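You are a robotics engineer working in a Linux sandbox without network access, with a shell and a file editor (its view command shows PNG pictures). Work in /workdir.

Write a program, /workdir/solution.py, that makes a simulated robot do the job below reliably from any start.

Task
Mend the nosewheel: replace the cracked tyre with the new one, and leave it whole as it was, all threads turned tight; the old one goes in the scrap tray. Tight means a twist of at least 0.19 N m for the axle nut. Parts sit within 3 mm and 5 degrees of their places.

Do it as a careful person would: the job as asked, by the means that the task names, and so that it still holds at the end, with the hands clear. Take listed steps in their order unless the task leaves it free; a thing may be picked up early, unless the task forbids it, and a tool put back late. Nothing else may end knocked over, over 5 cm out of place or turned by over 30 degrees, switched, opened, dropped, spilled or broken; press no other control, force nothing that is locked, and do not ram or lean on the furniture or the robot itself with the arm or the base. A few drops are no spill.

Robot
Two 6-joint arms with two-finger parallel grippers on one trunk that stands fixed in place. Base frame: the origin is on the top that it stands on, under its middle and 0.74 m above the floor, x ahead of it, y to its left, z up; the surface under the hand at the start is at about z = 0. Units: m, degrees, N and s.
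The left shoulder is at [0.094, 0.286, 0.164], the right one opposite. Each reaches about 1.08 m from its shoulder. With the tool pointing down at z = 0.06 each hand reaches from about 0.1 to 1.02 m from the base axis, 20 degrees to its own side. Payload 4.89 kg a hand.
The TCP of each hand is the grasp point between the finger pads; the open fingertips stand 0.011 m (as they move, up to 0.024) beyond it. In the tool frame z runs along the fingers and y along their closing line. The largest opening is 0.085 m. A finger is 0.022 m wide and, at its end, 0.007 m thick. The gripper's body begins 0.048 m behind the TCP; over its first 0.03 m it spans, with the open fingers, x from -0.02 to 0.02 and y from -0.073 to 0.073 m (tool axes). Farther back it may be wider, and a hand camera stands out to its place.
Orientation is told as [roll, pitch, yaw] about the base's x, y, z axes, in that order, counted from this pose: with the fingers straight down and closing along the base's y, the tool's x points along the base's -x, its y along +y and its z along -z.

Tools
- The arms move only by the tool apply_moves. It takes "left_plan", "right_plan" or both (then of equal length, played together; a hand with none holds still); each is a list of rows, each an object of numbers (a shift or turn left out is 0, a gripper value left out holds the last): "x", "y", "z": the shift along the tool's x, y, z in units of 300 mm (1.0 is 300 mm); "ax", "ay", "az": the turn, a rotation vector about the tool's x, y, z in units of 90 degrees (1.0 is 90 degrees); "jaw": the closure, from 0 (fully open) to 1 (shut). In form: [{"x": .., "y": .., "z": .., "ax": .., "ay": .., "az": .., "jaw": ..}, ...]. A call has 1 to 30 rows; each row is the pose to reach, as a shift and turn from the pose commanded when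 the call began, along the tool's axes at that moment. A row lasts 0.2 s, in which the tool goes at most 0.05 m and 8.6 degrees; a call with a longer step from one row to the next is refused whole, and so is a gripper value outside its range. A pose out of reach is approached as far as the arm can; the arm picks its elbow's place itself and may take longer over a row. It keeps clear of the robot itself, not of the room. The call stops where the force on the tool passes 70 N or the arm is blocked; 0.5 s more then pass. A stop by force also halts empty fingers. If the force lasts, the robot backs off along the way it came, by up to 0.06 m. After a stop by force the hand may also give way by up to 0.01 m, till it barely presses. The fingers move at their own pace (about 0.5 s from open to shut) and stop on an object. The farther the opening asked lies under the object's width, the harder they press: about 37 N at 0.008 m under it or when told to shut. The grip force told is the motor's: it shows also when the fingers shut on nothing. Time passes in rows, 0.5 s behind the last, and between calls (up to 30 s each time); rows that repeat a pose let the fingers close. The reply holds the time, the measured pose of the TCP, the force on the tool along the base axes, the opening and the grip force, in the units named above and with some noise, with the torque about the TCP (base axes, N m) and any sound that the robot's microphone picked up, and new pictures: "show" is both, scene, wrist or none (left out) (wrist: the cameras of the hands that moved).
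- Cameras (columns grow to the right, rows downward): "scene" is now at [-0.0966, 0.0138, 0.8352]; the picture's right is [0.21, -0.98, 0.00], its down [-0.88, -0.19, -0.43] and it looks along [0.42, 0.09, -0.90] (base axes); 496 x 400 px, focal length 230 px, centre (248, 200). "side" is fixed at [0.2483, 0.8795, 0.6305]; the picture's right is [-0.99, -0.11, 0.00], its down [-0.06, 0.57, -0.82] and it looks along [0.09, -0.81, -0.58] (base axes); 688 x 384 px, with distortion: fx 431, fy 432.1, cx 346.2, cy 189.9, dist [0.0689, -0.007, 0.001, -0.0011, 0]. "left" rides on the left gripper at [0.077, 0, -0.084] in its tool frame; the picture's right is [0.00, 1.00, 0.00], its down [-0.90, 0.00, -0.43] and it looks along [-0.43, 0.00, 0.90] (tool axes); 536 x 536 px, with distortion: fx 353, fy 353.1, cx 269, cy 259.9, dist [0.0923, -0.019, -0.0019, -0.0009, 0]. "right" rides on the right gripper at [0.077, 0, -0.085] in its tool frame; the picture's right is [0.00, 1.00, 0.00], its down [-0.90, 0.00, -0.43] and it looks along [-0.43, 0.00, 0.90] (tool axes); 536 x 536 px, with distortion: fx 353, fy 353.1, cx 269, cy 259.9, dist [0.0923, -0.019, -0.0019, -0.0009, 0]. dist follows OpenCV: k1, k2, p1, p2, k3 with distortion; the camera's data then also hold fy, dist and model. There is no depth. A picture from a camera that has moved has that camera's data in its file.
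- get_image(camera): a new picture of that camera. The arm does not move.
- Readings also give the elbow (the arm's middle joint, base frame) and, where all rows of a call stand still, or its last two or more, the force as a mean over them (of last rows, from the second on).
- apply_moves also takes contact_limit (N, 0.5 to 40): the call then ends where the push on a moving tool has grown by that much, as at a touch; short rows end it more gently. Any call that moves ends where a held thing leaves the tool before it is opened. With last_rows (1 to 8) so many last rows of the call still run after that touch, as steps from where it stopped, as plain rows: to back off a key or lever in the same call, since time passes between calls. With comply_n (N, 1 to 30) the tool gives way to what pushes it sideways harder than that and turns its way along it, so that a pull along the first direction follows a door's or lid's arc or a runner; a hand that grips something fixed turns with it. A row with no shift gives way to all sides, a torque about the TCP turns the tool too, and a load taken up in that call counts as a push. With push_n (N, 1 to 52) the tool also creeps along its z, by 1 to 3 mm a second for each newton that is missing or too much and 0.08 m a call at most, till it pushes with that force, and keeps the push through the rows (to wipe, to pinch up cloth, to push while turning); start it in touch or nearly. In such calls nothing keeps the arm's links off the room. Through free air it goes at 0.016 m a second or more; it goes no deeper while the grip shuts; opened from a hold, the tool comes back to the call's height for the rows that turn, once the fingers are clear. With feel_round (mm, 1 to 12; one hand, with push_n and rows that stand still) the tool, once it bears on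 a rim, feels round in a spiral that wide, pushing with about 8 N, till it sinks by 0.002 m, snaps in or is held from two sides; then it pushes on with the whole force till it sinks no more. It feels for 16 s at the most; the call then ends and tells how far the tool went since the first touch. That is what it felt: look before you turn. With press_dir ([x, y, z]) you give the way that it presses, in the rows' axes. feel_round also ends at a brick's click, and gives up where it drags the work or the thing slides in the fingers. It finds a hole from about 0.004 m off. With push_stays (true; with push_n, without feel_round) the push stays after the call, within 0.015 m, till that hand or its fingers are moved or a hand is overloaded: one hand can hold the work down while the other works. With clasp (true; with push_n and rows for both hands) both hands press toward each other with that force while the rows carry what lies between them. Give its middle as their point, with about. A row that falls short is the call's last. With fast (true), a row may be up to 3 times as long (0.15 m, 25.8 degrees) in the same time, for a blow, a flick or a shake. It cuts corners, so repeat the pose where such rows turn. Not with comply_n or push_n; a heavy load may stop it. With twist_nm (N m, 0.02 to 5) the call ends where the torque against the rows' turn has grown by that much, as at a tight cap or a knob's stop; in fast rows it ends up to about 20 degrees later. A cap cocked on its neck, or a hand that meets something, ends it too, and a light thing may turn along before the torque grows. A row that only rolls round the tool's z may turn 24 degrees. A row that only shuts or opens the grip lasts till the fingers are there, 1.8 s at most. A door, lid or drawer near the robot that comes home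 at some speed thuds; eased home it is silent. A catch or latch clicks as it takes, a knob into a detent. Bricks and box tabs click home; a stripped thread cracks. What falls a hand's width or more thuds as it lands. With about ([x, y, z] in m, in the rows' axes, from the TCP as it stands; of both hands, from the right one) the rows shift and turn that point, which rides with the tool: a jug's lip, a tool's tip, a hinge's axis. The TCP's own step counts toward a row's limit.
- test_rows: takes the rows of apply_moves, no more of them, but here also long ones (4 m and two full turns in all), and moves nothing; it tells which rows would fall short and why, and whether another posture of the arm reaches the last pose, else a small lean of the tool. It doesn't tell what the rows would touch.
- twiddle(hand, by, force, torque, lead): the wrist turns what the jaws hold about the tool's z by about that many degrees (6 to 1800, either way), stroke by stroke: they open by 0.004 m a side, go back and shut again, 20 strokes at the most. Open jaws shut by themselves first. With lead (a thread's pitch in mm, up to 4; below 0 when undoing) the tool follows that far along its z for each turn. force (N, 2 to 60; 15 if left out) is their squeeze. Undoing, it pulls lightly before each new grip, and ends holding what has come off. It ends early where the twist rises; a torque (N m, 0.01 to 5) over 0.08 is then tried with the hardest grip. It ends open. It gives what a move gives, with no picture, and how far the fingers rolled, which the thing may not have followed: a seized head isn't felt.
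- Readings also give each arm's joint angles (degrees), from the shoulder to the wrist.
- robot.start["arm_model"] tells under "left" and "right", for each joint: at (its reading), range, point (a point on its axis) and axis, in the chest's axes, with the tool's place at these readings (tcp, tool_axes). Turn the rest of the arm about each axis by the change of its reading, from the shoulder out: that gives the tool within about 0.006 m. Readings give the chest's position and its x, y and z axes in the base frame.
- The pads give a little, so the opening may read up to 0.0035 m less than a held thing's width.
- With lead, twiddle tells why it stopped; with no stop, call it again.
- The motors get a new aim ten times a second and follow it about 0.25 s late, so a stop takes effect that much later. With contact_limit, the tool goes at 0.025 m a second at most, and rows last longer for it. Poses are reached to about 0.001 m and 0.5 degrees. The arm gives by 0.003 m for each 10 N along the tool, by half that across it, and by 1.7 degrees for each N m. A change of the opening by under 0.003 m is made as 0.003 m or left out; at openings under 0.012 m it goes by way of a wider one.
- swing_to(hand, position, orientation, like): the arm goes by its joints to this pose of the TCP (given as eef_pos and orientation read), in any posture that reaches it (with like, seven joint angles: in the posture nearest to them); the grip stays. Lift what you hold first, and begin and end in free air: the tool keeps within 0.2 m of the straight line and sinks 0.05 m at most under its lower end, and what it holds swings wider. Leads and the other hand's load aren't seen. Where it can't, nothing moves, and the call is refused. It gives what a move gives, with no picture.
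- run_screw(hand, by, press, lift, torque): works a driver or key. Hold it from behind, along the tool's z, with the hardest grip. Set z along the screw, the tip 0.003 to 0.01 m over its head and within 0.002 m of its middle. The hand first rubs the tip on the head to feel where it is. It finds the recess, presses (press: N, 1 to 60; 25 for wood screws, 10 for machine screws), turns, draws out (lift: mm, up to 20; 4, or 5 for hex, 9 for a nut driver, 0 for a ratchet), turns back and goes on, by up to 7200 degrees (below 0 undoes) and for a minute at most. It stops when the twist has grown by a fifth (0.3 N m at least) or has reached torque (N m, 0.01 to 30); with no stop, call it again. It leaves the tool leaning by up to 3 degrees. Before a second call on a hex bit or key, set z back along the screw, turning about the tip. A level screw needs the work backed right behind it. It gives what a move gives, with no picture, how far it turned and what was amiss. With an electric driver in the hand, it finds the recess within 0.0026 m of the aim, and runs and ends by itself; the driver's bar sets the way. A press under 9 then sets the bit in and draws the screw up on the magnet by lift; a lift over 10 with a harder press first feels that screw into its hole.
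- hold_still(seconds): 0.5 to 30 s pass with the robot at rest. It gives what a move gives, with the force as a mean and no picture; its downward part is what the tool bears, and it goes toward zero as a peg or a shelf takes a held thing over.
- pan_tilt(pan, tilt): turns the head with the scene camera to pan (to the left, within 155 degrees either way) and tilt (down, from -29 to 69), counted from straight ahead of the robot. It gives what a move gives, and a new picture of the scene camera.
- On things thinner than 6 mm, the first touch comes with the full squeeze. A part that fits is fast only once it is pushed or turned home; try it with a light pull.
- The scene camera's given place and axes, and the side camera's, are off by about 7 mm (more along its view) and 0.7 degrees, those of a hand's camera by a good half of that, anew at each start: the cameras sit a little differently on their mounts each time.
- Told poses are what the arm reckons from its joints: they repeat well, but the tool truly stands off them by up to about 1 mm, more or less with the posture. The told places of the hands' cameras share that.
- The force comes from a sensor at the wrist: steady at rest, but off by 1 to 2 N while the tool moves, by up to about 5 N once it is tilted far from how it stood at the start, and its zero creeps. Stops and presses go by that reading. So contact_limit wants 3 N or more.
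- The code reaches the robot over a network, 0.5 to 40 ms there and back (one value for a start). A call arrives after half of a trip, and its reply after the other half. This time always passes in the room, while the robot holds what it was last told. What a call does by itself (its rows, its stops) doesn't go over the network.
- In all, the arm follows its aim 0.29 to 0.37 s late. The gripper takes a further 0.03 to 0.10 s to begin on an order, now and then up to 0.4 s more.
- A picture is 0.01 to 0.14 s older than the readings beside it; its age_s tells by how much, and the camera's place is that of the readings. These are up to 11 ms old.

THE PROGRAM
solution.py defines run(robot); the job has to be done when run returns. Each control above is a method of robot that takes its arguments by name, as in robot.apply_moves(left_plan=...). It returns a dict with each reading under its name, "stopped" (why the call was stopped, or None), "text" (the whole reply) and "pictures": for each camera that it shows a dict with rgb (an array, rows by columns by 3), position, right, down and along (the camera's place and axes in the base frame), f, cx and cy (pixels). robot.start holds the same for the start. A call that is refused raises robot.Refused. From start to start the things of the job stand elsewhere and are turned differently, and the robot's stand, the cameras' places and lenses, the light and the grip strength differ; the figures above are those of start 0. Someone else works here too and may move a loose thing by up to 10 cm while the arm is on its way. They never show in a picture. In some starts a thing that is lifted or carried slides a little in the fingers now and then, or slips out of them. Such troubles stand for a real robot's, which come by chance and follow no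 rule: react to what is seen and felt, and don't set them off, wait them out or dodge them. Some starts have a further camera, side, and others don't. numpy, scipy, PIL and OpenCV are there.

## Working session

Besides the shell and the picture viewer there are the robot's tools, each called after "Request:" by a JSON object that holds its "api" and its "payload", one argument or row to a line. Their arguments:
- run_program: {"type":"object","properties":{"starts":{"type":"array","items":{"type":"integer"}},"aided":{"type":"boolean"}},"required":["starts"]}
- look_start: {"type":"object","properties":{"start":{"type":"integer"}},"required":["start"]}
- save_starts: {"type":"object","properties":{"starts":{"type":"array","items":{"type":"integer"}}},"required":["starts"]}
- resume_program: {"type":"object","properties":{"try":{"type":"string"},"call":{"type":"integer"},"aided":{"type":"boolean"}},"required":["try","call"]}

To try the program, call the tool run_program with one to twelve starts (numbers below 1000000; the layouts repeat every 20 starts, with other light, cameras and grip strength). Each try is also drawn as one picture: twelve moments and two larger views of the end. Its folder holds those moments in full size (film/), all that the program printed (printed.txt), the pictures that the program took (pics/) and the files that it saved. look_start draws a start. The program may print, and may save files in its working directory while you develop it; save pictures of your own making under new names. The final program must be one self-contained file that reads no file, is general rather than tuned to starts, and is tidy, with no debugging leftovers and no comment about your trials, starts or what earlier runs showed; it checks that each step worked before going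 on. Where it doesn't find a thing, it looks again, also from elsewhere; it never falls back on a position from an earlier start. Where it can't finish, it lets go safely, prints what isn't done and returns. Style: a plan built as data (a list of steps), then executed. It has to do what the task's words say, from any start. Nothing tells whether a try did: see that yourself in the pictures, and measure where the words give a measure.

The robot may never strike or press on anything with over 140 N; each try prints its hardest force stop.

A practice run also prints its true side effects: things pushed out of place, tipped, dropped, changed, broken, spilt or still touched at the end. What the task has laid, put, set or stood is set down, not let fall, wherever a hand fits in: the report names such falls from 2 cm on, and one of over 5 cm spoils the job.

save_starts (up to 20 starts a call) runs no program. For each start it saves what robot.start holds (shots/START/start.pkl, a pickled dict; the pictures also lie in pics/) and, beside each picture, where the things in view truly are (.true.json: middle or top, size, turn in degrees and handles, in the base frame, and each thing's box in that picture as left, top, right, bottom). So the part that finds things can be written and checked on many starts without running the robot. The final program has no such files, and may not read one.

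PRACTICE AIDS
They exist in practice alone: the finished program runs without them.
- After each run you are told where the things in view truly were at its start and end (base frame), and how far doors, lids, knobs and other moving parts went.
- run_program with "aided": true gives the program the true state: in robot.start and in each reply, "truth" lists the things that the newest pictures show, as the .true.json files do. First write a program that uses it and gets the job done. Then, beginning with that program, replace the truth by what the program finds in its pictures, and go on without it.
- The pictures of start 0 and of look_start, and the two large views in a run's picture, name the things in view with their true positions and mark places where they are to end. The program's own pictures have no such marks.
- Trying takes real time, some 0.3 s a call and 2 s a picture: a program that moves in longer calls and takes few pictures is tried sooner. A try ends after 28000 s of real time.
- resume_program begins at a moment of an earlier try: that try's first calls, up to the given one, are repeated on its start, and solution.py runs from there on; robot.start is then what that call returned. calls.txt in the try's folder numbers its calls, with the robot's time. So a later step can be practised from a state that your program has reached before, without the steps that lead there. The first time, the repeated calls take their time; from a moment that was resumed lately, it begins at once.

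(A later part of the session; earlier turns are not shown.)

Request:
{"api": "run_program", "payload": {
  "starts": [40,42,43,44,46,47,48,51,52,56,59,58],
  "aided": true
}}

```text
start 40: the program ran to its end; ended at 699 s after 479 calls; force stops 0; side effects: gear cap is still touched; picture: runs/022_start40/film.png
truly, at the start (base frame, m): tyre middle [0.316, 0.383, 0.014], turned 31.0 degrees; outer rim middle [0.24, 0.18, 0.07], turned -90.0 degrees; axle nut middle [0.24, 0.18, 0.099], turned -90.0 degrees; axle cap middle [0.24, 0.18, 0.113], turned -90.0 degrees; cracked tyre middle [0.24, 0.18, 0.057], turned -90.0 degrees; scrap tray top [0.27, -0.17, 0.004], turned -90.0 degrees; leaflet middle [0.589, 0.102, 0.133], turned -108.0 degrees; duct tape middle [0.69, 0.63, 0.024], turned -78.0 degrees; scrap tray middle [0.27, -0.17, 0.015], turned -90.0 degrees
truly, at the end (base frame, m): tyre middle [0.24, 0.179, 0.057], turned 29.0 degrees; outer rim middle [0.24, 0.18, 0.07], turned -30.0 degrees; axle nut middle [0.24, 0.18, 0.099], turned -26.0 degrees; axle cap middle [0.449, 0.166, 0.151], turned 155.0 degrees; cracked tyre middle [0.269, -0.171, 0.018], turned -96.0 degrees; scrap tray top [0.27, -0.17, 0.004], turned -90.0 degrees; leaflet middle [0.589, 0.102, 0.133], turned -108.0 degrees; scrap tray middle [0.27, -0.17, 0.015], turned -90.0 degrees
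While trying to unscrew the nut: DROP.
While trying to lift the outer rim off: DROP.
While trying to lift the outer rim off: stopped in row 3 (right hand): the held thing left the tool; the commanded pose is now the measured one.
While trying to fit the spacer: DROP.
While trying to press the cap on: DROP.
While trying to press the cap on: there is no room for the cap.
While trying to press the cap on: there is no room for the cap.
While trying to press the cap on: there is no room for the cap.
While trying to press the cap on: there is no room for the cap.
While trying to press the cap on: there is no room for the cap.
While trying to take the hands clear: there is no room for the cap.
While trying to take the hands clear: there is no room for the cap.
While trying to take the hands clear: there is no room for the cap.
While trying to take the hands clear: there is no room for the cap.
While trying to take the hands clear: there is no room for the cap.
While trying to take the hands clear: there is no room for the cap.
Not done: press the cap on; take the hands clear

start 42: the program ran to its end; ended at 442 s after 348 calls; force stops 0; side effects: none; picture: runs/022_start42/film.png
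truly, at the start (base frame, m): tyre middle [0.156, 0.201, 0.014], turned -95.0 degrees; outer rim middle [0.24, -0.02, 0.07], turned -90.0 degrees; axle nut middle [0.24, -0.02, 0.099], turned -90.0 degrees; axle cap middle [0.24, -0.02, 0.113], turned -90.0 degrees; cracked tyre middle [0.24, -0.02, 0.057], turned -90.0 degrees; scrap tray top [0.27, -0.37, 0.004], turned -90.0 degrees; leaflet middle [0.569, -0.19, 0.133], turned -79.0 degrees; stubby screwdriver middle [0.69, -0.66, 0.017], turned -110.0 degrees
truly, at the end (base frame, m): tyre middle [0.156, 0.201, 0.014], turned -95.0 degrees; outer rim middle [0.24, -0.02, 0.07], turned -90.0 degrees; axle nut middle [0.24, -0.02, 0.099], turned -90.0 degrees; axle cap middle [0.267, -0.017, 0.081], turned -94.0 degrees; cracked tyre middle [0.24, -0.02, 0.057], turned -90.0 degrees; scrap tray top [0.27, -0.37, 0.004], turned -90.0 degrees; leaflet middle [0.569, -0.19, 0.133], turned -79.0 degrees
While trying to pull the cap off: DROP.
While trying to pull the cap off: the cap is not in sight.
While trying to pull the cap off: the cap is not in sight.
While trying to pull the cap off: the cap is not in sight.
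While trying to pull the cap off: the cap is not in sight.
While trying to pull the cap off: the cap is not in sight.
Not done: pull the cap off; unscrew the nut; lift the spacer off; lift the outer rim off; put the cracked tyre into the tray; fit the new tyre; fit the outer rim; fit the spacer; screw the nut on tight; press the cap on

start 43: the program ran to its end; ended at 377 s after 248 calls; force stops 0; side effects: gear outer is still touched; picture: runs/022_start43/film.png
truly, at the start (base frame, m): tyre middle [0.367, 0.219, 0.014], turned -69.0 degrees; outer rim middle [0.24, 0.23, 0.07], turned -90.0 degrees; axle spacer middle [0.24, 0.23, 0.089], turned -90.0 degrees; axle nut middle [0.24, 0.23, 0.099], turned -90.0 degrees; axle cap middle [0.24, 0.23, 0.113], turned -90.0 degrees; cracked tyre middle [0.24, 0.23, 0.057], turned -90.0 degrees; scrap tray top [0.27, -0.12, 0.004], turned -90.0 degrees; leaflet middle [0.587, 0.084, 0.133], turned -92.0 degrees; scrap tray middle [0.27, -0.12, 0.015], turned -90.0 degrees; duct tape middle [0.69, 0.68, 0.024], turned -78.0 degrees
truly, at the end (base frame, m): inner rim middle [0.24, 0.23, 0.049], turned -89.0 degrees; tyre middle [0.24, 0.23, 0.057], turned -73.0 degrees; outer rim middle [0.458, 0.102, 0.155], turned -107.0 degrees; axle spacer middle [0.161, 0.145, 0.005], turned -117.0 degrees; axle nut middle [0.251, 0.345, 0.005], turned -18.0 degrees; axle cap middle [0.306, 0.326, 0.008], turned -91.0 degrees; cracked tyre middle [0.27, -0.122, 0.018], turned -89.0 degrees; scrap tray top [0.27, -0.12, 0.004], turned -90.0 degrees; leaflet middle [0.59, 0.083, 0.133], turned -93.0 degrees; scrap tray middle [0.27, -0.12, 0.015], turned -90.0 degrees
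While trying to fit the outer rim: DROP.
While trying to fit the outer rim: there is no room for the outer rim.
While trying to fit the outer rim: there is no room for the outer rim.
While trying to fit the outer rim: there is no room for the outer rim.
While trying to fit the outer rim: there is no room for the outer rim.
While trying to fit the outer rim: there is no room for the outer rim.
While trying to take the hands clear: there is no room for the outer rim.
While trying to take the hands clear: there is no room for the outer rim.
While trying to take the hands clear: there is no room for the outer rim.
While trying to take the hands clear: there is no room for the outer rim.
While trying to take the hands clear: there is no room for the outer rim.
While trying to take the hands clear: there is no room for the outer rim.
Not done: fit the outer rim; fit the spacer; screw the nut on tight; press the cap on; take the hands clear

start 44: the program ran to its end; ended at 244 s after 182 calls; force stops 0; side effects: none; picture: runs/022_start44/film.png
truly, at the start (base frame, m): tyre middle [0.292, 0.189, 0.014], turned 9.0 degrees; outer rim middle [0.19, 0.13, 0.07], turned -90.0 degrees; axle nut middle [0.19, 0.13, 0.099], turned -90.0 degrees; axle cap middle [0.19, 0.13, 0.113], turned -90.0 degrees; cracked tyre middle [0.19, 0.13, 0.057], turned -90.0 degrees; scrap tray top [0.22, -0.22, 0.004], turned -90.0 degrees; leaflet middle [0.517, -0.069, 0.133], turned -81.0 degrees
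truly, at the end (base frame, m): tyre middle [0.292, 0.189, 0.014], turned 9.0 degrees; outer rim middle [0.19, 0.13, 0.071], turned -90.0 degrees; axle nut middle [0.248, 0.102, 0.014], turned 57.0 degrees; axle cap middle [0.19, 0.245, 0.008], turned -70.0 degrees; cracked tyre middle [0.19, 0.13, 0.057], turned -90.0 degrees; scrap tray top [0.22, -0.22, 0.004], turned -90.0 degrees; scrap tray middle [0.22, -0.22, 0.015], turned -90.0 degrees; leaflet middle [0.517, -0.069, 0.133], turned -81.0 degrees
While trying to unscrew the nut: DROP.
While trying to unscrew the nut: there is no clear way to go.
While trying to unscrew the nut: there is no clear way to go.
While trying to unscrew the nut: there is no clear way to go.
While trying to unscrew the nut: there is no clear way to go.
While trying to unscrew the nut: there is no clear way to go.
Not done: unscrew the nut; lift the spacer off; lift the outer rim off; put the cracked tyre into the tray; fit the new tyre; fit the outer rim; fit the spacer; screw the nut on tight; press the cap on

start 46: the program ran to its end; ended at 548 s after 384 calls; force stops 0; side effects: none; picture: runs/022_start46/film.png
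truly, at the start (base frame, m): tyre middle [0.215, 0.325, 0.014], turned 142.0 degrees; outer rim middle [0.24, 0.18, 0.07], turned -90.0 degrees; axle nut middle [0.24, 0.18, 0.099], turned -90.0 degrees; axle cap middle [0.24, 0.18, 0.113], turned -90.0 degrees; cracked tyre middle [0.24, 0.18, 0.057], turned -90.0 degrees; scrap tray top [0.27, -0.17, 0.004], turned -90.0 degrees; leaflet middle [0.538, 0.014, 0.133], turned -93.0 degrees; scrap tray middle [0.27, -0.17, 0.015], turned -90.0 degrees
truly, at the end (base frame, m): tyre middle [0.24, 0.181, 0.057], turned 133.0 degrees; outer rim middle [0.24, 0.18, 0.071], turned -108.0 degrees; axle nut middle [0.432, 0.09, 0.014], turned -32.0 degrees; axle cap middle [0.355, 0.185, 0.008], turned -84.0 degrees; cracked tyre middle [0.271, -0.17, 0.018], turned -94.0 degrees; scrap tray top [0.27, -0.17, 0.004], turned -90.0 degrees; scrap tray middle [0.27, -0.17, 0.015], turned -90.0 degrees
While trying to lift the spacer off: DROP.
While trying to fit the outer rim: DROP.
While trying to screw the nut on tight: DROP.
While trying to screw the nut on tight: there is no clear way to go.
While trying to screw the nut on tight: there is no clear way to go.
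While trying to screw the nut on tight: there is no clear way to go.
While trying to screw the nut on tight: there is no clear way to go.
While trying to screw the nut on tight: there is no clear way to go.
Not done: screw the nut on tight; press the cap on

start 47: the program ran to its end; ended at 700 s after 492 calls; force stops 0; side effects: none; picture: runs/022_start47/film.png
truly, at the start (base frame, m): tyre middle [0.18, 0.288, 0.014], turned 14.0 degrees; outer rim middle [0.24, 0.08, 0.07], turned -90.0 degrees; axle nut middle [0.24, 0.08, 0.099], turned -90.0 degrees; axle cap middle [0.24, 0.08, 0.113], turned -90.0 degrees; cracked tyre middle [0.24, 0.08, 0.057], turned -90.0 degrees; scrap tray top [0.27, -0.27, 0.004], turned -90.0 degrees; leaflet middle [0.557, -0.115, 0.133], turned -102.0 degrees; stubby screwdriver middle [0.69, -0.56, 0.017], turned -110.0 degrees
truly, at the end (base frame, m): tyre middle [0.241, 0.08, 0.057], turned 16.0 degrees; outer rim middle [0.24, 0.08, 0.07], turned -84.0 degrees; axle spacer middle [0.24, 0.08, 0.089], turned -14.0 degrees; axle nut middle [0.24, 0.08, 0.099], turned -4.0 degrees; axle cap middle [0.24, 0.08, 0.113], turned 31.0 degrees; cracked tyre middle [0.27, -0.273, 0.018], turned -97.0 degrees; scrap tray top [0.27, -0.27, 0.004], turned -90.0 degrees; scrap tray middle [0.27, -0.27, 0.015], turned -90.0 degrees; leaflet middle [0.557, -0.115, 0.133], turned -102.0 degrees
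While trying to pull the cap off: DROP.
While trying to unscrew the nut: DROP.
While trying to fit the outer rim: DROP.
While trying to fit the spacer: DROP.
The nosewheel is mended.

start 48: the program ran to its end; ended at 481 s after 353 calls; force stops 0; side effects: none; picture: runs/022_start48/film.png
truly, at the start (base frame, m): tyre middle [0.276, 0.341, 0.014], turned 62.0 degrees; outer rim middle [0.24, 0.18, 0.07], turned -90.0 degrees; axle spacer middle [0.24, 0.18, 0.089], turned -90.0 degrees; axle nut middle [0.24, 0.18, 0.099], turned -90.0 degrees; axle cap middle [0.24, 0.18, 0.113], turned -90.0 degrees; cracked tyre middle [0.24, 0.18, 0.057], turned -90.0 degrees; scrap tray top [0.27, -0.17, 0.004], turned -90.0 degrees; leaflet middle [0.519, -0.007, 0.133], turned -77.0 degrees
truly, at the end (base frame, m): tyre middle [0.276, 0.341, 0.014], turned 62.0 degrees; outer rim middle [0.24, 0.18, 0.071], turned -90.0 degrees; axle spacer middle [0.24, 0.18, 0.089], turned -90.0 degrees; axle nut middle [0.225, 0.138, 0.021], turned -3.0 degrees; axle cap middle [0.336, 0.246, 0.008], turned -110.0 degrees; cracked tyre middle [0.24, 0.18, 0.057], turned -90.0 degrees; scrap tray top [0.27, -0.17, 0.004], turned -90.0 degrees; scrap tray middle [0.27, -0.17, 0.015], turned -90.0 degrees
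While trying to unscrew the nut: DROP.
While trying to unscrew the nut: the nut is not in sight.
While trying to unscrew the nut: the nut is not in sight.
While trying to unscrew the nut: the nut is not in sight.
While trying to unscrew the nut: the nut is not in sight.
While trying to unscrew the nut: the nut is not in sight.
Not done: unscrew the nut; lift the spacer off; lift the outer rim off; put the cracked tyre into the tray; fit the new tyre; fit the outer rim; fit the spacer; screw the nut on tight; press the cap on

start 51: the program ran to its end; ended at 271 s after 203 calls; force stops 0; side effects: none; picture: runs/022_start51/film.png
truly, at the start (base frame, m): tyre middle [0.353, 0.258, 0.014], turned 9.0 degrees; outer rim middle [0.24, 0.08, 0.07], turned -90.0 degrees; axle nut middle [0.24, 0.08, 0.099], turned -90.0 degrees; axle cap middle [0.24, 0.08, 0.113], turned -90.0 degrees; cracked tyre middle [0.24, 0.08, 0.057], turned -90.0 degrees; scrap tray top [0.27, -0.27, 0.004], turned -90.0 degrees; leaflet middle [0.534, -0.094, 0.133], turned -96.0 degrees
truly, at the end (base frame, m): 
While trying to pull the cap off: DROP.
While trying to unscrew the nut: DROP.
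While trying to unscrew the nut: there is no clear way to go.
While trying to unscrew the nut: there is no clear way to go.
While trying to unscrew the nut: there is no clear way to go.
While trying to unscrew the nut: there is no clear way to go.
While trying to unscrew the nut: there is no clear way to go.
Not done: unscrew the nut; lift the spacer off; lift the outer rim off; put the cracked tyre into the tray; fit the new tyre; fit the outer rim; fit the spacer; screw the nut on tight; press the cap on

start 52: the program ran to its end; ended at 745 s after 549 calls; force stops 0; side effects: none; picture: runs/022_start52/film.png
truly, at the start (base frame, m): tyre middle [0.141, 0.267, 0.014], turned 50.0 degrees; outer rim middle [0.14, 0.13, 0.07], turned -90.0 degrees; axle spacer middle [0.14, 0.13, 0.089], turned -90.0 degrees; axle nut middle [0.14, 0.13, 0.099], turned -90.0 degrees; axle cap middle [0.14, 0.13, 0.113], turned -90.0 degrees; cracked tyre middle [0.14, 0.13, 0.057], turned -90.0 degrees; scrap tray top [0.17, -0.22, 0.004], turned -90.0 degrees; duct tape middle [0.59, 0.58, 0.024], turned -78.0 degrees; leaflet middle [0.451, 0.125, 0.133], turned -93.0 degrees
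truly, at the end (base frame, m): tyre middle [0.14, 0.131, 0.057], turned 47.0 degrees; outer rim middle [0.14, 0.13, 0.07], turned -105.0 degrees; axle spacer middle [0.14, 0.13, 0.089], turned -119.0 degrees; axle nut middle [0.14, 0.13, 0.099], turned -16.0 degrees; axle cap middle [0.14, 0.13, 0.113], turned -83.0 degrees; cracked tyre middle [0.173, -0.22, 0.018], turned -12.0 degrees; scrap tray top [0.173, -0.221, 0.004], turned -90.0 degrees
While trying to pull the cap off: DROP.
While trying to unscrew the nut: DROP.
While trying to lift the outer rim off: DROP.
While trying to fit the spacer: DROP.
The nosewheel is mended.

start 56: the program ran to its end; ended at 700 s after 456 calls; force stops 0; side effects: gear cap is still touched; picture: runs/022_start56/film.png
truly, at the start (base frame, m): tyre middle [0.243, 0.104, 0.014], turned -54.0 degrees; outer rim middle [0.14, 0.23, 0.07], turned -90.0 degrees; axle spacer middle [0.14, 0.23, 0.089], turned -90.0 degrees; axle nut middle [0.14, 0.23, 0.099], turned -90.0 degrees; axle cap middle [0.14, 0.23, 0.113], turned -90.0 degrees; cracked tyre middle [0.14, 0.23, 0.057], turned -90.0 degrees; scrap tray top [0.17, -0.12, 0.004], turned -90.0 degrees; leaflet middle [0.453, 0.142, 0.133], turned -85.0 degrees; scrap tray middle [0.17, -0.12, 0.015], turned -90.0 degrees
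truly, at the end (base frame, m): tyre middle [0.14, 0.23, 0.057], turned -55.0 degrees; outer rim middle [0.14, 0.23, 0.07], turned -131.0 degrees; axle spacer middle [0.14, 0.23, 0.089], turned -80.0 degrees; axle nut middle [0.14, 0.23, 0.099], turned 168.0 degrees; axle cap middle [0.244, 0.313, 0.151], turned -80.0 degrees; cracked tyre middle [0.176, -0.114, 0.018], turned -163.0 degrees; scrap tray top [0.168, -0.111, 0.004], turned -90.0 degrees; leaflet middle [0.457, 0.142, 0.133], turned -85.0 degrees
While trying to unscrew the nut: DROP.
While trying to lift the outer rim off: DROP.
While trying to fit the spacer: DROP.
While trying to press the cap on: DROP.
While trying to press the cap on: there is no room for the cap.
While trying to press the cap on: there is no room for the cap.
While trying to press the cap on: there is no room for the cap.
While trying to press the cap on: there is no room for the cap.
While trying to press the cap on: there is no room for the cap.
While trying to take the hands clear: there is no room for the cap.
While trying to take the hands clear: there is no room for the cap.
While trying to take the hands clear: there is no room for the cap.
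While trying to take the hands clear: there is no room for the cap.
While trying to take the hands clear: there is no room for the cap.
While trying to take the hands clear: there is no room for the cap.
Not done: press the cap on; take the hands clear

start 59: the program ran to its end; ended at 207 s after 144 calls; force stops 0; side effects: gear nut is still touched; picture: runs/022_start59/film.png
truly, at the start (base frame, m): tyre middle [0.286, 0.35, 0.014], turned -27.0 degrees; outer rim middle [0.19, 0.23, 0.07], turned -90.0 degrees; axle nut middle [0.19, 0.23, 0.099], turned -90.0 degrees; axle cap middle [0.19, 0.23, 0.113], turned -90.0 degrees; cracked tyre middle [0.19, 0.23, 0.057], turned -90.0 degrees; scrap tray top [0.22, -0.12, 0.004], turned -90.0 degrees; leaflet middle [0.535, 0.075, 0.133], turned -99.0 degrees; scrap tray middle [0.22, -0.12, 0.015], turned -90.0 degrees
truly, at the end (base frame, m): tyre middle [0.286, 0.35, 0.014], turned -27.0 degrees; outer rim middle [0.19, 0.23, 0.071], turned -90.0 degrees; axle spacer middle [0.19, 0.23, 0.089], turned -90.0 degrees; axle nut middle [0.279, 0.188, 0.151], turned 64.0 degrees; axle cap middle [0.305, 0.246, 0.008], turned -66.0 degrees; cracked tyre middle [0.19, 0.23, 0.057], turned -90.0 degrees; scrap tray top [0.22, -0.12, 0.004], turned -90.0 degrees; leaflet middle [0.535, 0.075, 0.133], turned -99.0 degrees; scrap tray middle [0.22, -0.12, 0.015], turned -90.0 degrees
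While trying to unscrew the nut: DROP.
While trying to unscrew the nut: there is no room for the nut.
While trying to unscrew the nut: there is no room for the nut.
While trying to unscrew the nut: there is no room for the nut.
While trying to unscrew the nut: there is no room for the nut.
While trying to unscrew the nut: there is no room for the nut.
While trying to take the hands clear: there is no room for the nut.
While trying to take the hands clear: there is no room for the nut.
While trying to take the hands clear: there is no room for the nut.
While trying to take the hands clear: there is no room for the nut.
While trying to take the hands clear: there is no room for the nut.
While trying to take the hands clear: there is no room for the nut.
Not done: unscrew the nut; lift the spacer off; lift the outer rim off; put the cracked tyre into the tray; fit the new tyre; fit the outer rim; fit the spacer; screw the nut on tight; press the cap on; take the hands clear

start 58: the program ran to its end; ended at 726 s after 811 calls; force stops 0; side effects: none; picture: runs/022_start58/film.png
truly, at the start (base frame, m): tyre middle [0.226, 0.245, 0.014], turned 68.0 degrees; outer rim middle [0.19, 0.08, 0.07], turned -90.0 degrees; axle spacer middle [0.19, 0.08, 0.089], turned -90.0 degrees; axle nut middle [0.19, 0.08, 0.099], turned -90.0 degrees; axle cap middle [0.19, 0.08, 0.113], turned -90.0 degrees; cracked tyre middle [0.19, 0.08, 0.057], turned -90.0 degrees; scrap tray top [0.22, -0.27, 0.004], turned -90.0 degrees; leaflet middle [0.468, 0.099, 0.133], turned -110.0 degrees
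truly, at the end (base frame, m): tyre middle [0.19, 0.081, 0.057], turned 64.0 degrees; outer rim middle [0.19, 0.08, 0.071], turned -104.0 degrees; axle spacer middle [0.406, 0.246, 0.005], turned 54.0 degrees; axle nut middle [0.286, 0.015, 0.005], turned 134.0 degrees; axle cap middle [0.299, 0.115, 0.008], turned -84.0 degrees; cracked tyre middle [0.225, -0.27, 0.018], turned -24.0 degrees; scrap tray top [0.224, -0.271, 0.004], turned -90.0 degrees; scrap tray middle [0.224, -0.271, 0.015], turned -90.0 degrees
While trying to fit the outer rim: stopped in row 3 (right hand): the held thing left the tool; the commanded pose is now the measured one.
While trying to fit the outer rim: DROP.
While trying to fit the spacer: DROP.
While trying to fit the spacer: the spacer is not in sight.
While trying to fit the spacer: the spacer is not in sight.
While trying to fit the spacer: the spacer is not in sight.
While trying to fit the spacer: the spacer is not in sight.
While trying to fit the spacer: the spacer is not in sight.
Not done: fit the spacer; screw the nut on tight; press the cap on
```

```bash
cd /workdir; ls; wc -l src/*; cat src/a_head.py src/b_vision.py
```

```text
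dev
m1.png
m2.png
pics
runs
shots
solution.py
src
start0
   98 src/a_head.py
  227 src/b_vision.py
  185 src/c_arm.py
  579 src/d_job.py
 1089 total
"""Replaces the cracked tyre of the nosewheel.

The left arm is folded away. The right one takes cap, nut, spacer and outer rim
off the upright axle and lays them on the mat, sets the cracked tyre into the
tray, and builds the wheel up again round the new tyre. Every loose thing is
looked for afresh before it is gripped. Lengths are in m, angles in degrees; a
pose is [x, y, z, roll, pitch, yaw] of the TCP in the base frame.
"""
from collections import namedtuple

import cv2
import numpy as np
from scipy.spatial.transform import Rotation

# radius, brim: the outline seen from above and its height over the foot;
# width: the opening that holds it; hold: the fingertips' height over the foot;
# seat: the foot's height on the axle; ring: it is held from inside its bore.
Part = namedtuple("Part", "name colour radius brim height width hold seat ring")
CAP = Part("cap", "gold", 0.0093, 0.010, 0.015, 0.0184, 0.0015, 0.106, False)
NUT = Part("nut", "gold", 0.0133, 0.010, 0.010, 0.0264, 0.0015, 0.094, False)
SPACER = Part("spacer", "plain", 0.009, 0.010, 0.010, 0.018, 0.0015, 0.084, False)
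RIM = Part("outer rim", "red", 0.029, 0.017, 0.027, 0.026, 0.0185, 0.057, False)
OLD_TYRE = Part("cracked tyre", "plain", 0.045, 0.018, 0.028, 0.0295, 0.0135, 0.043, True)
NEW_TYRE = OLD_TYRE._replace(name="new tyre", colour="black", hold=0.011)
PARTS = (CAP, NUT, SPACER, RIM, OLD_TYRE, NEW_TYRE)

# facing: "up", "down", "aside" or "unclear"; top: the bearing of its upper side, if that faces aside.
Lie = namedtuple("Lie", "place facing top")

AXLE_TOP = 0.114
INNER_RIM_TOP = 0.057
THREAD_START = 0.100        # height of the nut's foot where the thread takes it
PITCH = 0.001
TIGHT = 0.31                # N m; the nut keeps somewhat less than it was given
TRAY_SIZE = (0.15, 0.13)
TRAY_FLOOR, TRAY_TOP = 0.004, 0.03
LEAFLET_HALF, LEAFLET_LEAN, LEAFLET_DEPTH, LEAFLET_TOP = 0.21, 0.148, 0.195, 0.265

BENCH_MIDDLE, BENCH_HALF = np.array([0.3, 0.05]), np.array([0.45, 0.7])
CRUISE = 0.170              # TCP height at which a load clears the axle
OVERHEAD = 0.44             # TCP height at which the hand clears everything
CAMERA_OUT = 0.077          # the hand camera's distance from the tool's axis
NARROW = 0.014              # opening that fits into a tyre, astride the axle


class Trouble(Exception):
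    """A step did not work out; it may be tried again."""


def unit(degrees):
    return np.array([np.cos(np.radians(degrees)), np.sin(np.radians(degrees))])


def bearing(vector):
    return np.degrees(np.arctan2(vector[1], vector[0]))


def wrap(degrees):
    return (degrees + 180) % 360 - 180


def apart(a, b):
    return float(np.hypot(a[0] - b[0], a[1] - b[1]))


def upright(place, z, yaw):
    return np.array([place[0], place[1], z, 0.0, 0.0, yaw])


def raised(pose, dz):
    return pose + [0, 0, dz, 0, 0, 0]


def tool_axes(pose):
    return Rotation.from_euler("xyz", pose[3:], degrees=True).as_matrix() * [-1, 1, -1]


def tip(opening):
    """How far the fingertips stand beyond the TCP at this opening."""
    return np.sqrt(0.0575 ** 2 - (opening / 2 - 0.0055) ** 2) - 0.033


def sight(radius):
    """How far the TCP stands from a thing of this radius for the camera to see it whole from above."""
    return CAMERA_OUT - max(radius - 0.02, 0.0)


def taken_across(part, lie):
    """The part as it is held when it lies overturned: across its whole width, about its middle."""
    height = part.height if lie.facing == "down" else 2 * part.radius
    return part._replace(width=2 * part.radius, height=height, hold=max(height / 2 - 0.005, 0.003))


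def grip_height(part, foot):
    """TCP height at which the part is held when its foot is at this height."""
    return foot + part.hold + tip(part.width)


# ---------------------------------------------------------------- seeing

# Tests on the logarithms of red/green, blue/green and green, each against the mat's.
COLOURS = {
    "mat": lambda r, b, g: (r < 0.145) & (abs(b) < 0.1) & (g > -1.0),
    "ground": lambda r, b, g: ((r < 0.145) & (g > -1.0)) | (b > 0.12),
    "plain": lambda r, b, g: (r >= 0.145) & (r < 0.6) & (b > -0.3) & (b < 0.1),
    "paper": lambda r, b, g: (r >= 0.145) & (r < 0.5) & (abs(b) < 0.2) & (g > -0.25),
    "black": lambda r, b, g: (r < 0.45) & (abs(b) < 0.12) & (g + 0.02 - 1.2 * r < -1.0),
    "red": lambda r, b, g: (r > 0.8) & (b > -0.5 * r),
    "orange": lambda r, b, g: (r > 0.6) & (b < -0.8 * r),
    "gold": lambda r, b, g: (r > 0.1) & (r < 0.7) & (b < -0.5),
}


class Patch:
    """A square grid of points on a level plane."""

    def __init__(self, middle, half, z, step):
        self.step = step
        self.corner = np.asarray(middle[:2]) - half
        nx, ny = np.round(2 * np.broadcast_to(half, 2) / step).astype(int) + 1
        x, y = np.meshgrid(np.arange(nx), np.arange(ny))
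        self.points = np.dstack([self.place(np.dstack([x, y])), np.full(x.shape, z)])

    def place(self, cell):
        return self.corner + np.asarray(cell) * self.step

    def cell(self, places):
        """The rows and columns nearest to these places."""
        cells = np.round((places - self.corner) / self.step).astype(int)[..., ::-1]
        return tuple(np.moveaxis(np.clip(cells, 0, np.array(self.points.shape[:2]) - 1), -1, 0))


class View:
    """A picture with its camera; its colours are told against the mat's."""

    def __init__(self, picture, correction=0.0):
        self.position = np.array(picture["position"]) + correction
        self.axes = np.array([picture["right"], picture["down"], picture["along"]])
        f = picture["f"]
        self.focus = np.array([f, picture.get("fy", f)])
        self.centre = np.array([picture["cx"], picture["cy"]])
        self.dist = picture.get("dist", np.zeros(5))
        logs = np.log(cv2.GaussianBlur(np.float32(picture["rgb"]), (0, 0), 0.8) + 8)
        tones = np.dstack([logs[..., 0] - logs[..., 1], logs[..., 2] - logs[..., 1], logs[..., 1]])
        r, b, g = tones[::3, ::3].reshape(-1, 3).T
        teal = (r < -0.1) & (r > -0.6) & (b > -0.3) & (b < 0.1) & (g > 4.2)
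        if teal.sum() < 200:
            raise Trouble("the picture shows too little of the mat")
        self.tones = np.float32(tones - [np.median(v[teal]) for v in (r, b, g)])

    def pixels(self, points):
        local = (points - self.position) @ self.axes.T
        x, y = np.moveaxis(local[..., :2] / np.maximum(local[..., 2:], 1e-3), -1, 0)
        k1, k2, p1, p2, k3 = self.dist
        rr = np.minimum(x * x + y * y, 2.0)
        bend = 1 + rr * (k1 + rr * (k2 + rr * k3))
        u = x * bend + 2 * p1 * x * y + p2 * (rr + 2 * x * x)
        v = y * bend + 2 * p2 * x * y + p1 * (rr + 2 * y * y)
        return np.stack([u, v], -1) * self.focus + self.centre

    def sample(self, points):
        """The three tones at a table of points; NaN outside the picture."""
        tones = cv2.remap(self.tones, np.float32(self.pixels(points)), None, cv2.INTER_LINEAR,
                          borderMode=cv2.BORDER_CONSTANT, borderValue=(np.nan,) * 3)
        return np.moveaxis(tones, -1, 0)

    def shows(self, colour, points):
        return COLOURS[colour](*self.sample(points))


def circle_points(middle, radii, z, count=72):
    """A table of points, one row for each direction and one column for each radius."""
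    flat = np.asarray(middle[:2]) + unit(np.arange(count) * 360 / count).T[:, None] * np.c_[radii]
    return np.dstack([flat, np.full(flat.shape[:2], z)])


def match_rings(view, rings, patch):
    """Where rings (inner radius, outer radius, colour, wanted) fit best; and how well, 0 to 1."""
    tones = view.sample(patch.points)
    span = int(max(ring[1] for ring in rings) / patch.step)
    radius = np.hypot(*np.mgrid[-span:span + 1, -span:span + 1]) * patch.step
    score = 1.0
    for inner, outer, colour, wanted in rings:
        kernel = np.float32((radius >= inner) & (radius <= outer))
        fits = np.float32((COLOURS[colour](*tones) == wanted) & np.isfinite(tones[0]))
        score = score * cv2.filter2D(fits, -1, kernel / kernel.sum(), borderType=cv2.BORDER_CONSTANT)
    _, best, _, cell = cv2.minMaxLoc(cv2.GaussianBlur(score, (0, 0), 1.0))
    return patch.place(cell), best


def find_wheel(view):
    """The axle's place by the red rim within the grey tyre, or None."""
    rings = [(0.012, 0.027, "red", True), (0.034, 0.042, "plain", True), (0.06, 0.075, "ground", True)]
    place, score = match_rings(view, rings, Patch(BENCH_MIDDLE, BENCH_HALF, RIM.seat + RIM.brim, 0.003))
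    return place if score > 0.15 else None


def find_ring(view, part, middle, half, foot=0.0):
    """The place that looks most like the part's ring round its hole, or None."""
    rings = [(inner * part.radius, outer * part.radius, part.colour, wanted)
             for inner, outer, wanted in ((0.0, 0.22, False), (0.64, 0.89, True), (1.24, 1.42, False))]
    patch = Patch(middle, half, foot + part.height / 2, max(part.radius / 22.5, 0.0007))
    place, score = match_rings(view, rings, patch)
    return place if score > 0.55 else None


def blobs(view, colour, patch):
    """The outlines of the areas of this colour that lie wholly within picture and patch."""
    tones = view.sample(patch.points)
    unseen = np.uint8(~np.isfinite(tones[0]))
    unseen = cv2.dilate(unseen, np.ones((5, 5), np.uint8), borderValue=1)
    mask = cv2.morphologyEx(np.uint8(COLOURS[colour](*tones)), cv2.MORPH_CLOSE, np.ones((3, 3), np.uint8))
    lines = [line[:, 0] for line in cv2.findContours(mask, cv2.RETR_EXTERNAL, cv2.CHAIN_APPROX_NONE)[0]]
    return [np.float32(patch.place(line)) for line in lines
            if len(line) > 8 and not unseen[line[:, 1], line[:, 0]].any()]


def find_part(view, part, middle, half, foot=0.0):
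    """The places in this view that look like the part, the nearest to the middle first."""
    places = []
    lines = [] if part.ring else blobs(view, part.colour, Patch(middle, half, foot + part.height / 2, 0.001))
    for centre, sides, _ in map(cv2.minAreaRect, lines):
        if 1.6 * part.radius < max(sides) < 2 * part.radius + 0.7 * part.height and min(sides) > 0.7 * part.height:
            places.append(np.array(centre))
    ring = find_ring(view, part, middle, half, foot)
    if ring is not None and all(apart(ring, place) > part.radius for place in places):
        places.append(ring)
    return sorted(places, key=lambda place: apart(place, middle))


def find_tray(view):
    """The tray's middle, or None."""
    for line in blobs(view, "orange", Patch(BENCH_MIDDLE, BENCH_HALF, TRAY_TOP, 0.002)):
        centre, sides, _ = cv2.minAreaRect(line)
        if np.allclose(sorted(sides, reverse=True), TRAY_SIZE, atol=0.025):
            return np.array(centre)
    return None


def fit_outline(view, part, guess, foot):
    """The middle of the part's round outline near the guess, or None if it is not round."""
    middle = np.asarray(guess[:2])
    radii = np.arange(0.55 * part.radius, 1.5 * part.radius, 0.0001)
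    for _ in range(3):
        points = circle_points(middle, radii, foot + part.brim)
        inside = view.shows(part.colour, points)
        ends = inside[:, :-1] & ~inside[:, 1:]
        nearest = np.argmin(np.where(ends, abs(radii[:-1] - part.radius), 1.0), axis=1)
        edge = points[np.arange(len(points)), nearest, :2][ends.any(axis=1)] - middle
        if len(edge) < len(points) / 2:
            return None
        terms, weights = np.c_[2 * edge, np.ones(len(edge))], np.ones(len(edge))
        for _ in range(8):
            fit = np.linalg.lstsq(terms * weights[:, None], (edge ** 2).sum(axis=1) * weights, rcond=None)[0]
            radius = np.sqrt(abs(fit[2] + fit[:2] @ fit[:2]))
            errors = abs(np.linalg.norm(edge - fit[:2], axis=1) - radius)
            weights = 1 / (1 + (errors / max(1.5 * np.median(errors), 0.0002)) ** 2)
        middle = middle + fit[:2]
    on_circle = (errors < 0.0004 + 0.015 * part.radius).sum() / len(points)
    return middle if on_circle > 0.65 and abs(radius - part.radius) < 0.001 + 0.05 * part.radius else None


def upside_down(view, part, middle):
    """An upturned cap shows its dark hole; an upturned rim hides its ring of spots."""
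    if part is CAP:
        light = view.sample(circle_points(middle, [0.0015, 0.0065], part.height))[2].mean(axis=0)
        return light[0] < light[1] - 0.4
    return part is RIM and view.shows(part.colour, circle_points(middle, [0.021], part.brim)).mean() > 0.9


def find_lie(view, part, guess):
    """How the part near the guess lies, seen from above."""
    middle = fit_outline(view, part, guess, 0.0)
    if middle is not None:
        return Lie(middle, "down" if upside_down(view, part, middle) else "up", None)
    lines = [] if part.ring else blobs(view, part.colour, Patch(guess, 1.8 * part.radius, part.radius, 0.0002))
    if not lines:
        return Lie(guess, "unclear", None)
    line = max(lines, key=cv2.contourArea)
    middle, sides, angle = cv2.minAreaRect(line)
    if min(sides) > 0.92 * 2 * part.radius:
        return Lie(np.array(middle), "unclear", None)
    axis = angle + 90 * (sides[0] > sides[1])
    along, across = (line - middle) @ unit(axis), abs((line - middle) @ unit(axis + 90))
    ends = [np.ptp(np.r_[0, across[side * along > 0.42 * min(sides)]]) for side in (1, -1)]
    return Lie(np.array(middle), "aside", axis + 180 * (ends[0] > ends[1]))


def fingers_fit(view, part, place, yaw):
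    """Whether both open fingers come down on bare mat beside the part."""
    reach = part.width / 2 + np.linspace(0.007, 0.017, 4)
    along, across = np.meshgrid(np.linspace(-0.012, 0.012, 7), np.r_[-reach, reach])
    flat = place + along[..., None] * unit(yaw) + across[..., None] * unit(yaw + 90)
    return view.shows("mat", np.dstack([flat, np.full(along.shape, 0.005)])).all()


def find_leaflet(views):
    """The middle of the leaflet's foot line and the bearing in which it leans, or None."""
    def spots(across, rise):
        return [(side * a, h * LEAFLET_LEAN, max(h, 0) * LEAFLET_TOP) for a in across for h in rise for side in (-1, 1)]

    def best_of(poses, margin):
        edge = LEAFLET_HALF - margin
        groups = [("paper", True, spots(np.linspace(0.02, edge, 5), [4 * margin])),
                  ("paper", True, spots([edge], [0.15, 0.3, 0.5, 0.7])),
                  ("mat", True, spots(np.linspace(0.02, edge, 5), [-margin / LEAFLET_LEAN])),
                  ("paper", False, spots([LEAFLET_HALF + margin], [0.03, 0.1, 0.2, 0.3]))]
        back, score = unit(poses[:, 2]).T[:, None], 1.0
        for colour, wanted, local in groups:
            u, v, z = np.array(local).T
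            flat = poses[:, None, :2] + back * v[:, None] + back[..., ::-1] * [-1, 1] * u[:, None]
            points = np.dstack([flat, np.broadcast_to(z, flat.shape[:2])])
            tones = np.stack([view.sample(points) for view in views], axis=1)
            seen = np.isfinite(tones[0])
            fits = (COLOURS[colour](*tones) == wanted) & seen
            score = score * (fits.sum(axis=0) / np.maximum(seen.sum(axis=0), 1)).mean(axis=1)
        return poses[score > 0.98 * score.max()].mean(axis=0), score.max()

    pose = np.array([0.45, BENCH_MIDDLE[1], 0.0])
    for span, step, margin in (((0.3, 0.55, 48), (0.02, 0.025, 6), 0.02), ((0.03, 0.036, 8), (0.004, 0.004, 1), 0.006)):
        grid = np.meshgrid(*[np.arange(-a, a + b / 2, b) for a, b in zip(span, step)])
        pose, score = best_of(pose + np.stack(grid, -1).reshape(-1, 3), margin)
    return (pose[:2], pose[2]) if score > 0.12 else None
```

```bash
cd /workdir; cat src/c_arm.py
```

```text
# ---------------------------------------------------------------- moving

SHOULDER_Z, UPPER_ARM, FOREARM = 0.164, 0.425, 0.392
WRIST_ASIDE, WRIST_AHEAD, TOOL_LENGTH = 0.134, 0.1, 0.242
SHORTEST, LONGEST = 0.12, 0.813     # from shoulder to the forearm's end


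def between(start, end, pace, turn_pace):
    """Evenly spaced poses after start, up to end."""
    change = end - start
    count = max(np.linalg.norm(change[:3]) / pace, abs(change[3:]).sum() / turn_pace, 1)
    count = int(np.ceil(count - 1e-6))
    return [start + change * (i + 1) / count for i in range(count)]


def rod(start, end, radius, count):
    return np.c_[np.linspace(start, end, count), np.full(count, radius)]


class Arm:
    """One arm, moved by absolute poses. Its yaw is not wrapped: it follows the wrist."""

    def __init__(self, robot, side):
        model = robot.start["arm_model"][side]
        self.robot, self.side = robot, side
        self.base = np.array(model["point"][0][:2])
        self.sense = np.sign(model["axis"][0][2])
        self.reply = robot.start
        self.aim = self.pose()
        self.lens = np.zeros(3)     # what the camera's told place lacks, in tool axes
        self.load = None
        self.level = 0              # the lean at which the load lies level
        self.gap = 0.085            # the opening that lets go of what it last gripped

    def read(self, name):
        return self.reply[f"{self.side}_{name}"]

    def pose(self):
        pose = np.r_[self.read("eef_pos"), self.read("orientation")]
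        joints = self.read("joint angles")
        by_joints = self.sense * (joints[0] - joints[-1])
        pose[5] = by_joints + wrap(pose[5] - by_joints)
        return pose

    def heard(self, sound):
        return any(line.startswith("heard") and sound in line for line in self.reply["text"].splitlines())

    def heading(self, place):
        """The bearing of the arm's plane when the wrist is over this place."""
        out = np.asarray(place[:2]) - self.base
        return bearing(out) - self.sense * np.degrees(np.arcsin(min(WRIST_ASIDE / np.linalg.norm(out), 1)))

    def skeleton(self, pose):
        """The wrist, the bend behind it and the forearm's end; the directions ahead and aside."""
        along = tool_axes(pose)[:, 2]
        wrist = pose[:3] - TOOL_LENGTH * along
        heading = self.heading(wrist)
        ahead, aside = np.r_[unit(heading), 0], self.sense * np.r_[unit(heading + 90), 0]
        link = self.sense * np.cross(along, aside)
        bend = wrist - WRIST_AHEAD * link / np.linalg.norm(link)
        return wrist, bend, bend - WRIST_ASIDE * aside, ahead, aside

    def ceiling(self, pose):
        """The greatest height to which this pose can be raised."""
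        end = self.skeleton(pose)[2]
        return pose[2] + SHOULDER_Z - end[2] + np.sqrt(max((LONGEST - 0.002) ** 2 - apart(end, self.base) ** 2, 0))

    def balls(self, pose):
        """Balls (x, y, z, radius) that cover fingers and load, and others for the rest; None if out of reach."""
        wrist, bend, end, ahead, aside = self.skeleton(pose)
        shoulder, half = np.r_[self.base, SHOULDER_Z], min(self.read("opening"), 0.05) / 2
        span = np.linalg.norm(end - shoulder)
        if not SHORTEST < span < LONGEST or apart(wrist, self.base) < WRIST_ASIDE + 0.02:
            return None
        rise = np.arctan2(end[2] - SHOULDER_Z, (end - shoulder) @ ahead)
        rise += np.arccos((UPPER_ARM ** 2 + span ** 2 - FOREARM ** 2) / (2 * UPPER_ARM * span))
        elbow = shoulder + UPPER_ARM * (np.cos(rise) * ahead + [0, 0, np.sin(rise)])
        finger = np.array([(0, half + 0.004, 0.012, 0.012), (0, half + 0.007, -0.01, 0.015),
                           (0, half + 0.016, -0.038, 0.02)])
        knuckles = [(0, 0.052, -0.065, 0.024), (0, -0.052, -0.065, 0.024)]
        camera = [(CAMERA_OUT, 0, -0.092, 0.034), (0.045, 0, -0.125, 0.03)]
        load = np.zeros((0, 4))
        if self.load and self.load.radius > 0.02:
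            load = np.c_[circle_points((0, 0), [self.load.radius - 0.012], 0.026, 8)[:, 0], np.full(8, 0.014)]
        front = np.r_[finger, finger * [1, -1, 1, 1], load]
        hand = np.r_[knuckles, camera, rod((0, 0, -0.09), (0, 0, -0.262), 0.044, 6)]
        for balls in (front, hand):
            balls[:, :3] = pose[:3] + balls[:, :3] @ tool_axes(pose).T
        return front, np.r_[hand, rod(wrist, bend + 0.2 * (bend - wrist), 0.042, 4),
                            rod(bend, end - 0.015 * aside, 0.042, 5), rod(end, elbow, 0.042, 12),
                            rod(elbow - 0.015 * aside, elbow + 0.15 * aside, 0.06, 4),
                            rod(shoulder + 0.158 * aside, elbow + 0.138 * aside, 0.06, 10)]

    def rows(self, poses, opening=None):
        axes, rows = tool_axes(self.aim), []
        for pose in poses:
            turn = Rotation.from_matrix(axes.T @ tool_axes(pose)).as_rotvec(degrees=True)
            if np.linalg.norm(turn) > 1:
                ways = (turn, turn * (1 - 360 / np.linalg.norm(turn)))
                turn = min(ways, key=lambda way: np.linalg.norm(way - axes[2] * (pose[5] - self.aim[5])))
            values = np.r_[axes.T @ (pose[:3] - self.aim[:3]) / 0.3, turn / 90]
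            rows.append(dict(zip(("x", "y", "z", "ax", "ay", "az"), values.tolist())))
            if opening is not None:
                rows[-1]["jaw"] = float(1 - opening / 0.085)
        return {f"{self.side}_plan": rows}

    def reaches(self, poses):
        few = [poses[i] for i in np.unique(np.linspace(0, len(poses) - 1, 25).astype(int))]
        return "short" not in self.robot.test_rows(**self.rows(few))["text"]

    def play(self, poses, opening=None, strict=True, **options):
        """Runs one call. Returns whether it ended at the touch or twist that was asked for."""
        self.reply = self.robot.apply_moves(**self.rows(poses, opening), **options)
        stop, now = self.reply["stopped"] or "", self.pose()
        short = "out of reach" in self.reply["text"]
        if "row's line" in stop:
            line = np.concatenate([between(a, b, 0.0001, 0.2) for a, b in zip([self.aim] + poses, poses)])
            self.aim = line[np.argmin(np.linalg.norm((line - now) * [1, 1, 1, 0.001, 0.001, 0.001], axis=1))]
        else:
            self.aim = now if stop or short or "push_n" in options else poses[-1]
        asked = "asked" in stop or "feel_round" in options
        if stop and not asked:
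            raise Trouble(stop)
        if short and strict:
            raise Trouble("a pose was out of reach")
        return bool(stop)

    def move(self, *goals, pace=0.045, **options):
        poses = [self.aim]
        for goal in goals:
            poses += between(poses[-1], goal, pace, 8.0)
        return any(self.play(poses[i:i + 20], **options) for i in range(1, len(poses), 20))

    def move_to_height(self, z, **options):
        return self.move(raised(self.aim, z - self.aim[2]), **options)

    def spin(self, yaw, lead=0.0, pace=22.0, **options):
        """Rolls the upright tool to this yaw; it rises by lead for each turn to the left."""
        goal = raised(self.aim, lead * (yaw - self.aim[5]) / 360)
        goal[5] = yaw
        return self.play(between(self.aim, goal, 1.0, pace), **options)

    def grip(self, opening):
        self.play([self.aim], opening)

    def spans(self, part):
        """Whether the shut fingers stand as far apart as they would on this part."""
        return 0.75 * part.width < self.read("opening") < part.width + 0.003

    def rest(self):
        """Stands still for a moment; returns the mean upward force on the tool."""
        self.play([self.aim] * 2)
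        return self.read("force")[2]

    def trim(self):
        """In free air: takes up half of what lies between the aim and the measured place."""
        goal = self.aim.copy()
        self.aim = self.aim + np.r_[self.pose()[:3] - goal[:3], 0, 0, 0] / 2
        return goal

    def lower(self, z, pace=0.005, limit=5.0):
        """Goes straight down to z. Returns whether something stopped it twice at one height."""
        goal, last = self.trim(), np.inf
        goal[2] = z
        while self.move(goal, pace=pace, contact_limit=limit, strict=False):
            if last - self.pose()[2] < 0.0007:
                return True
            last = self.pose()[2]
        return False

    def swing(self, heading, out, z, joints):
        """Goes by the joints to an upright pose in the arm's plane at this heading."""
        place = self.base + out * unit(heading) + self.sense * WRIST_ASIDE * unit(heading + 90)
        self.reply = self.robot.swing_to(
            hand=self.side, position=[*place.tolist(), z], orientation=[0.0, 0.0, float(wrap(heading))],
            like=[float(self.sense * heading), *joints])
        self.aim = self.pose()
        if self.reply["stopped"]:
            raise Trouble(self.reply["stopped"])

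    def look(self):
        picture = self.robot.get_image(camera=self.side)["pictures"][self.side]
        return View(picture, tool_axes(self.pose()) @ self.lens)
```

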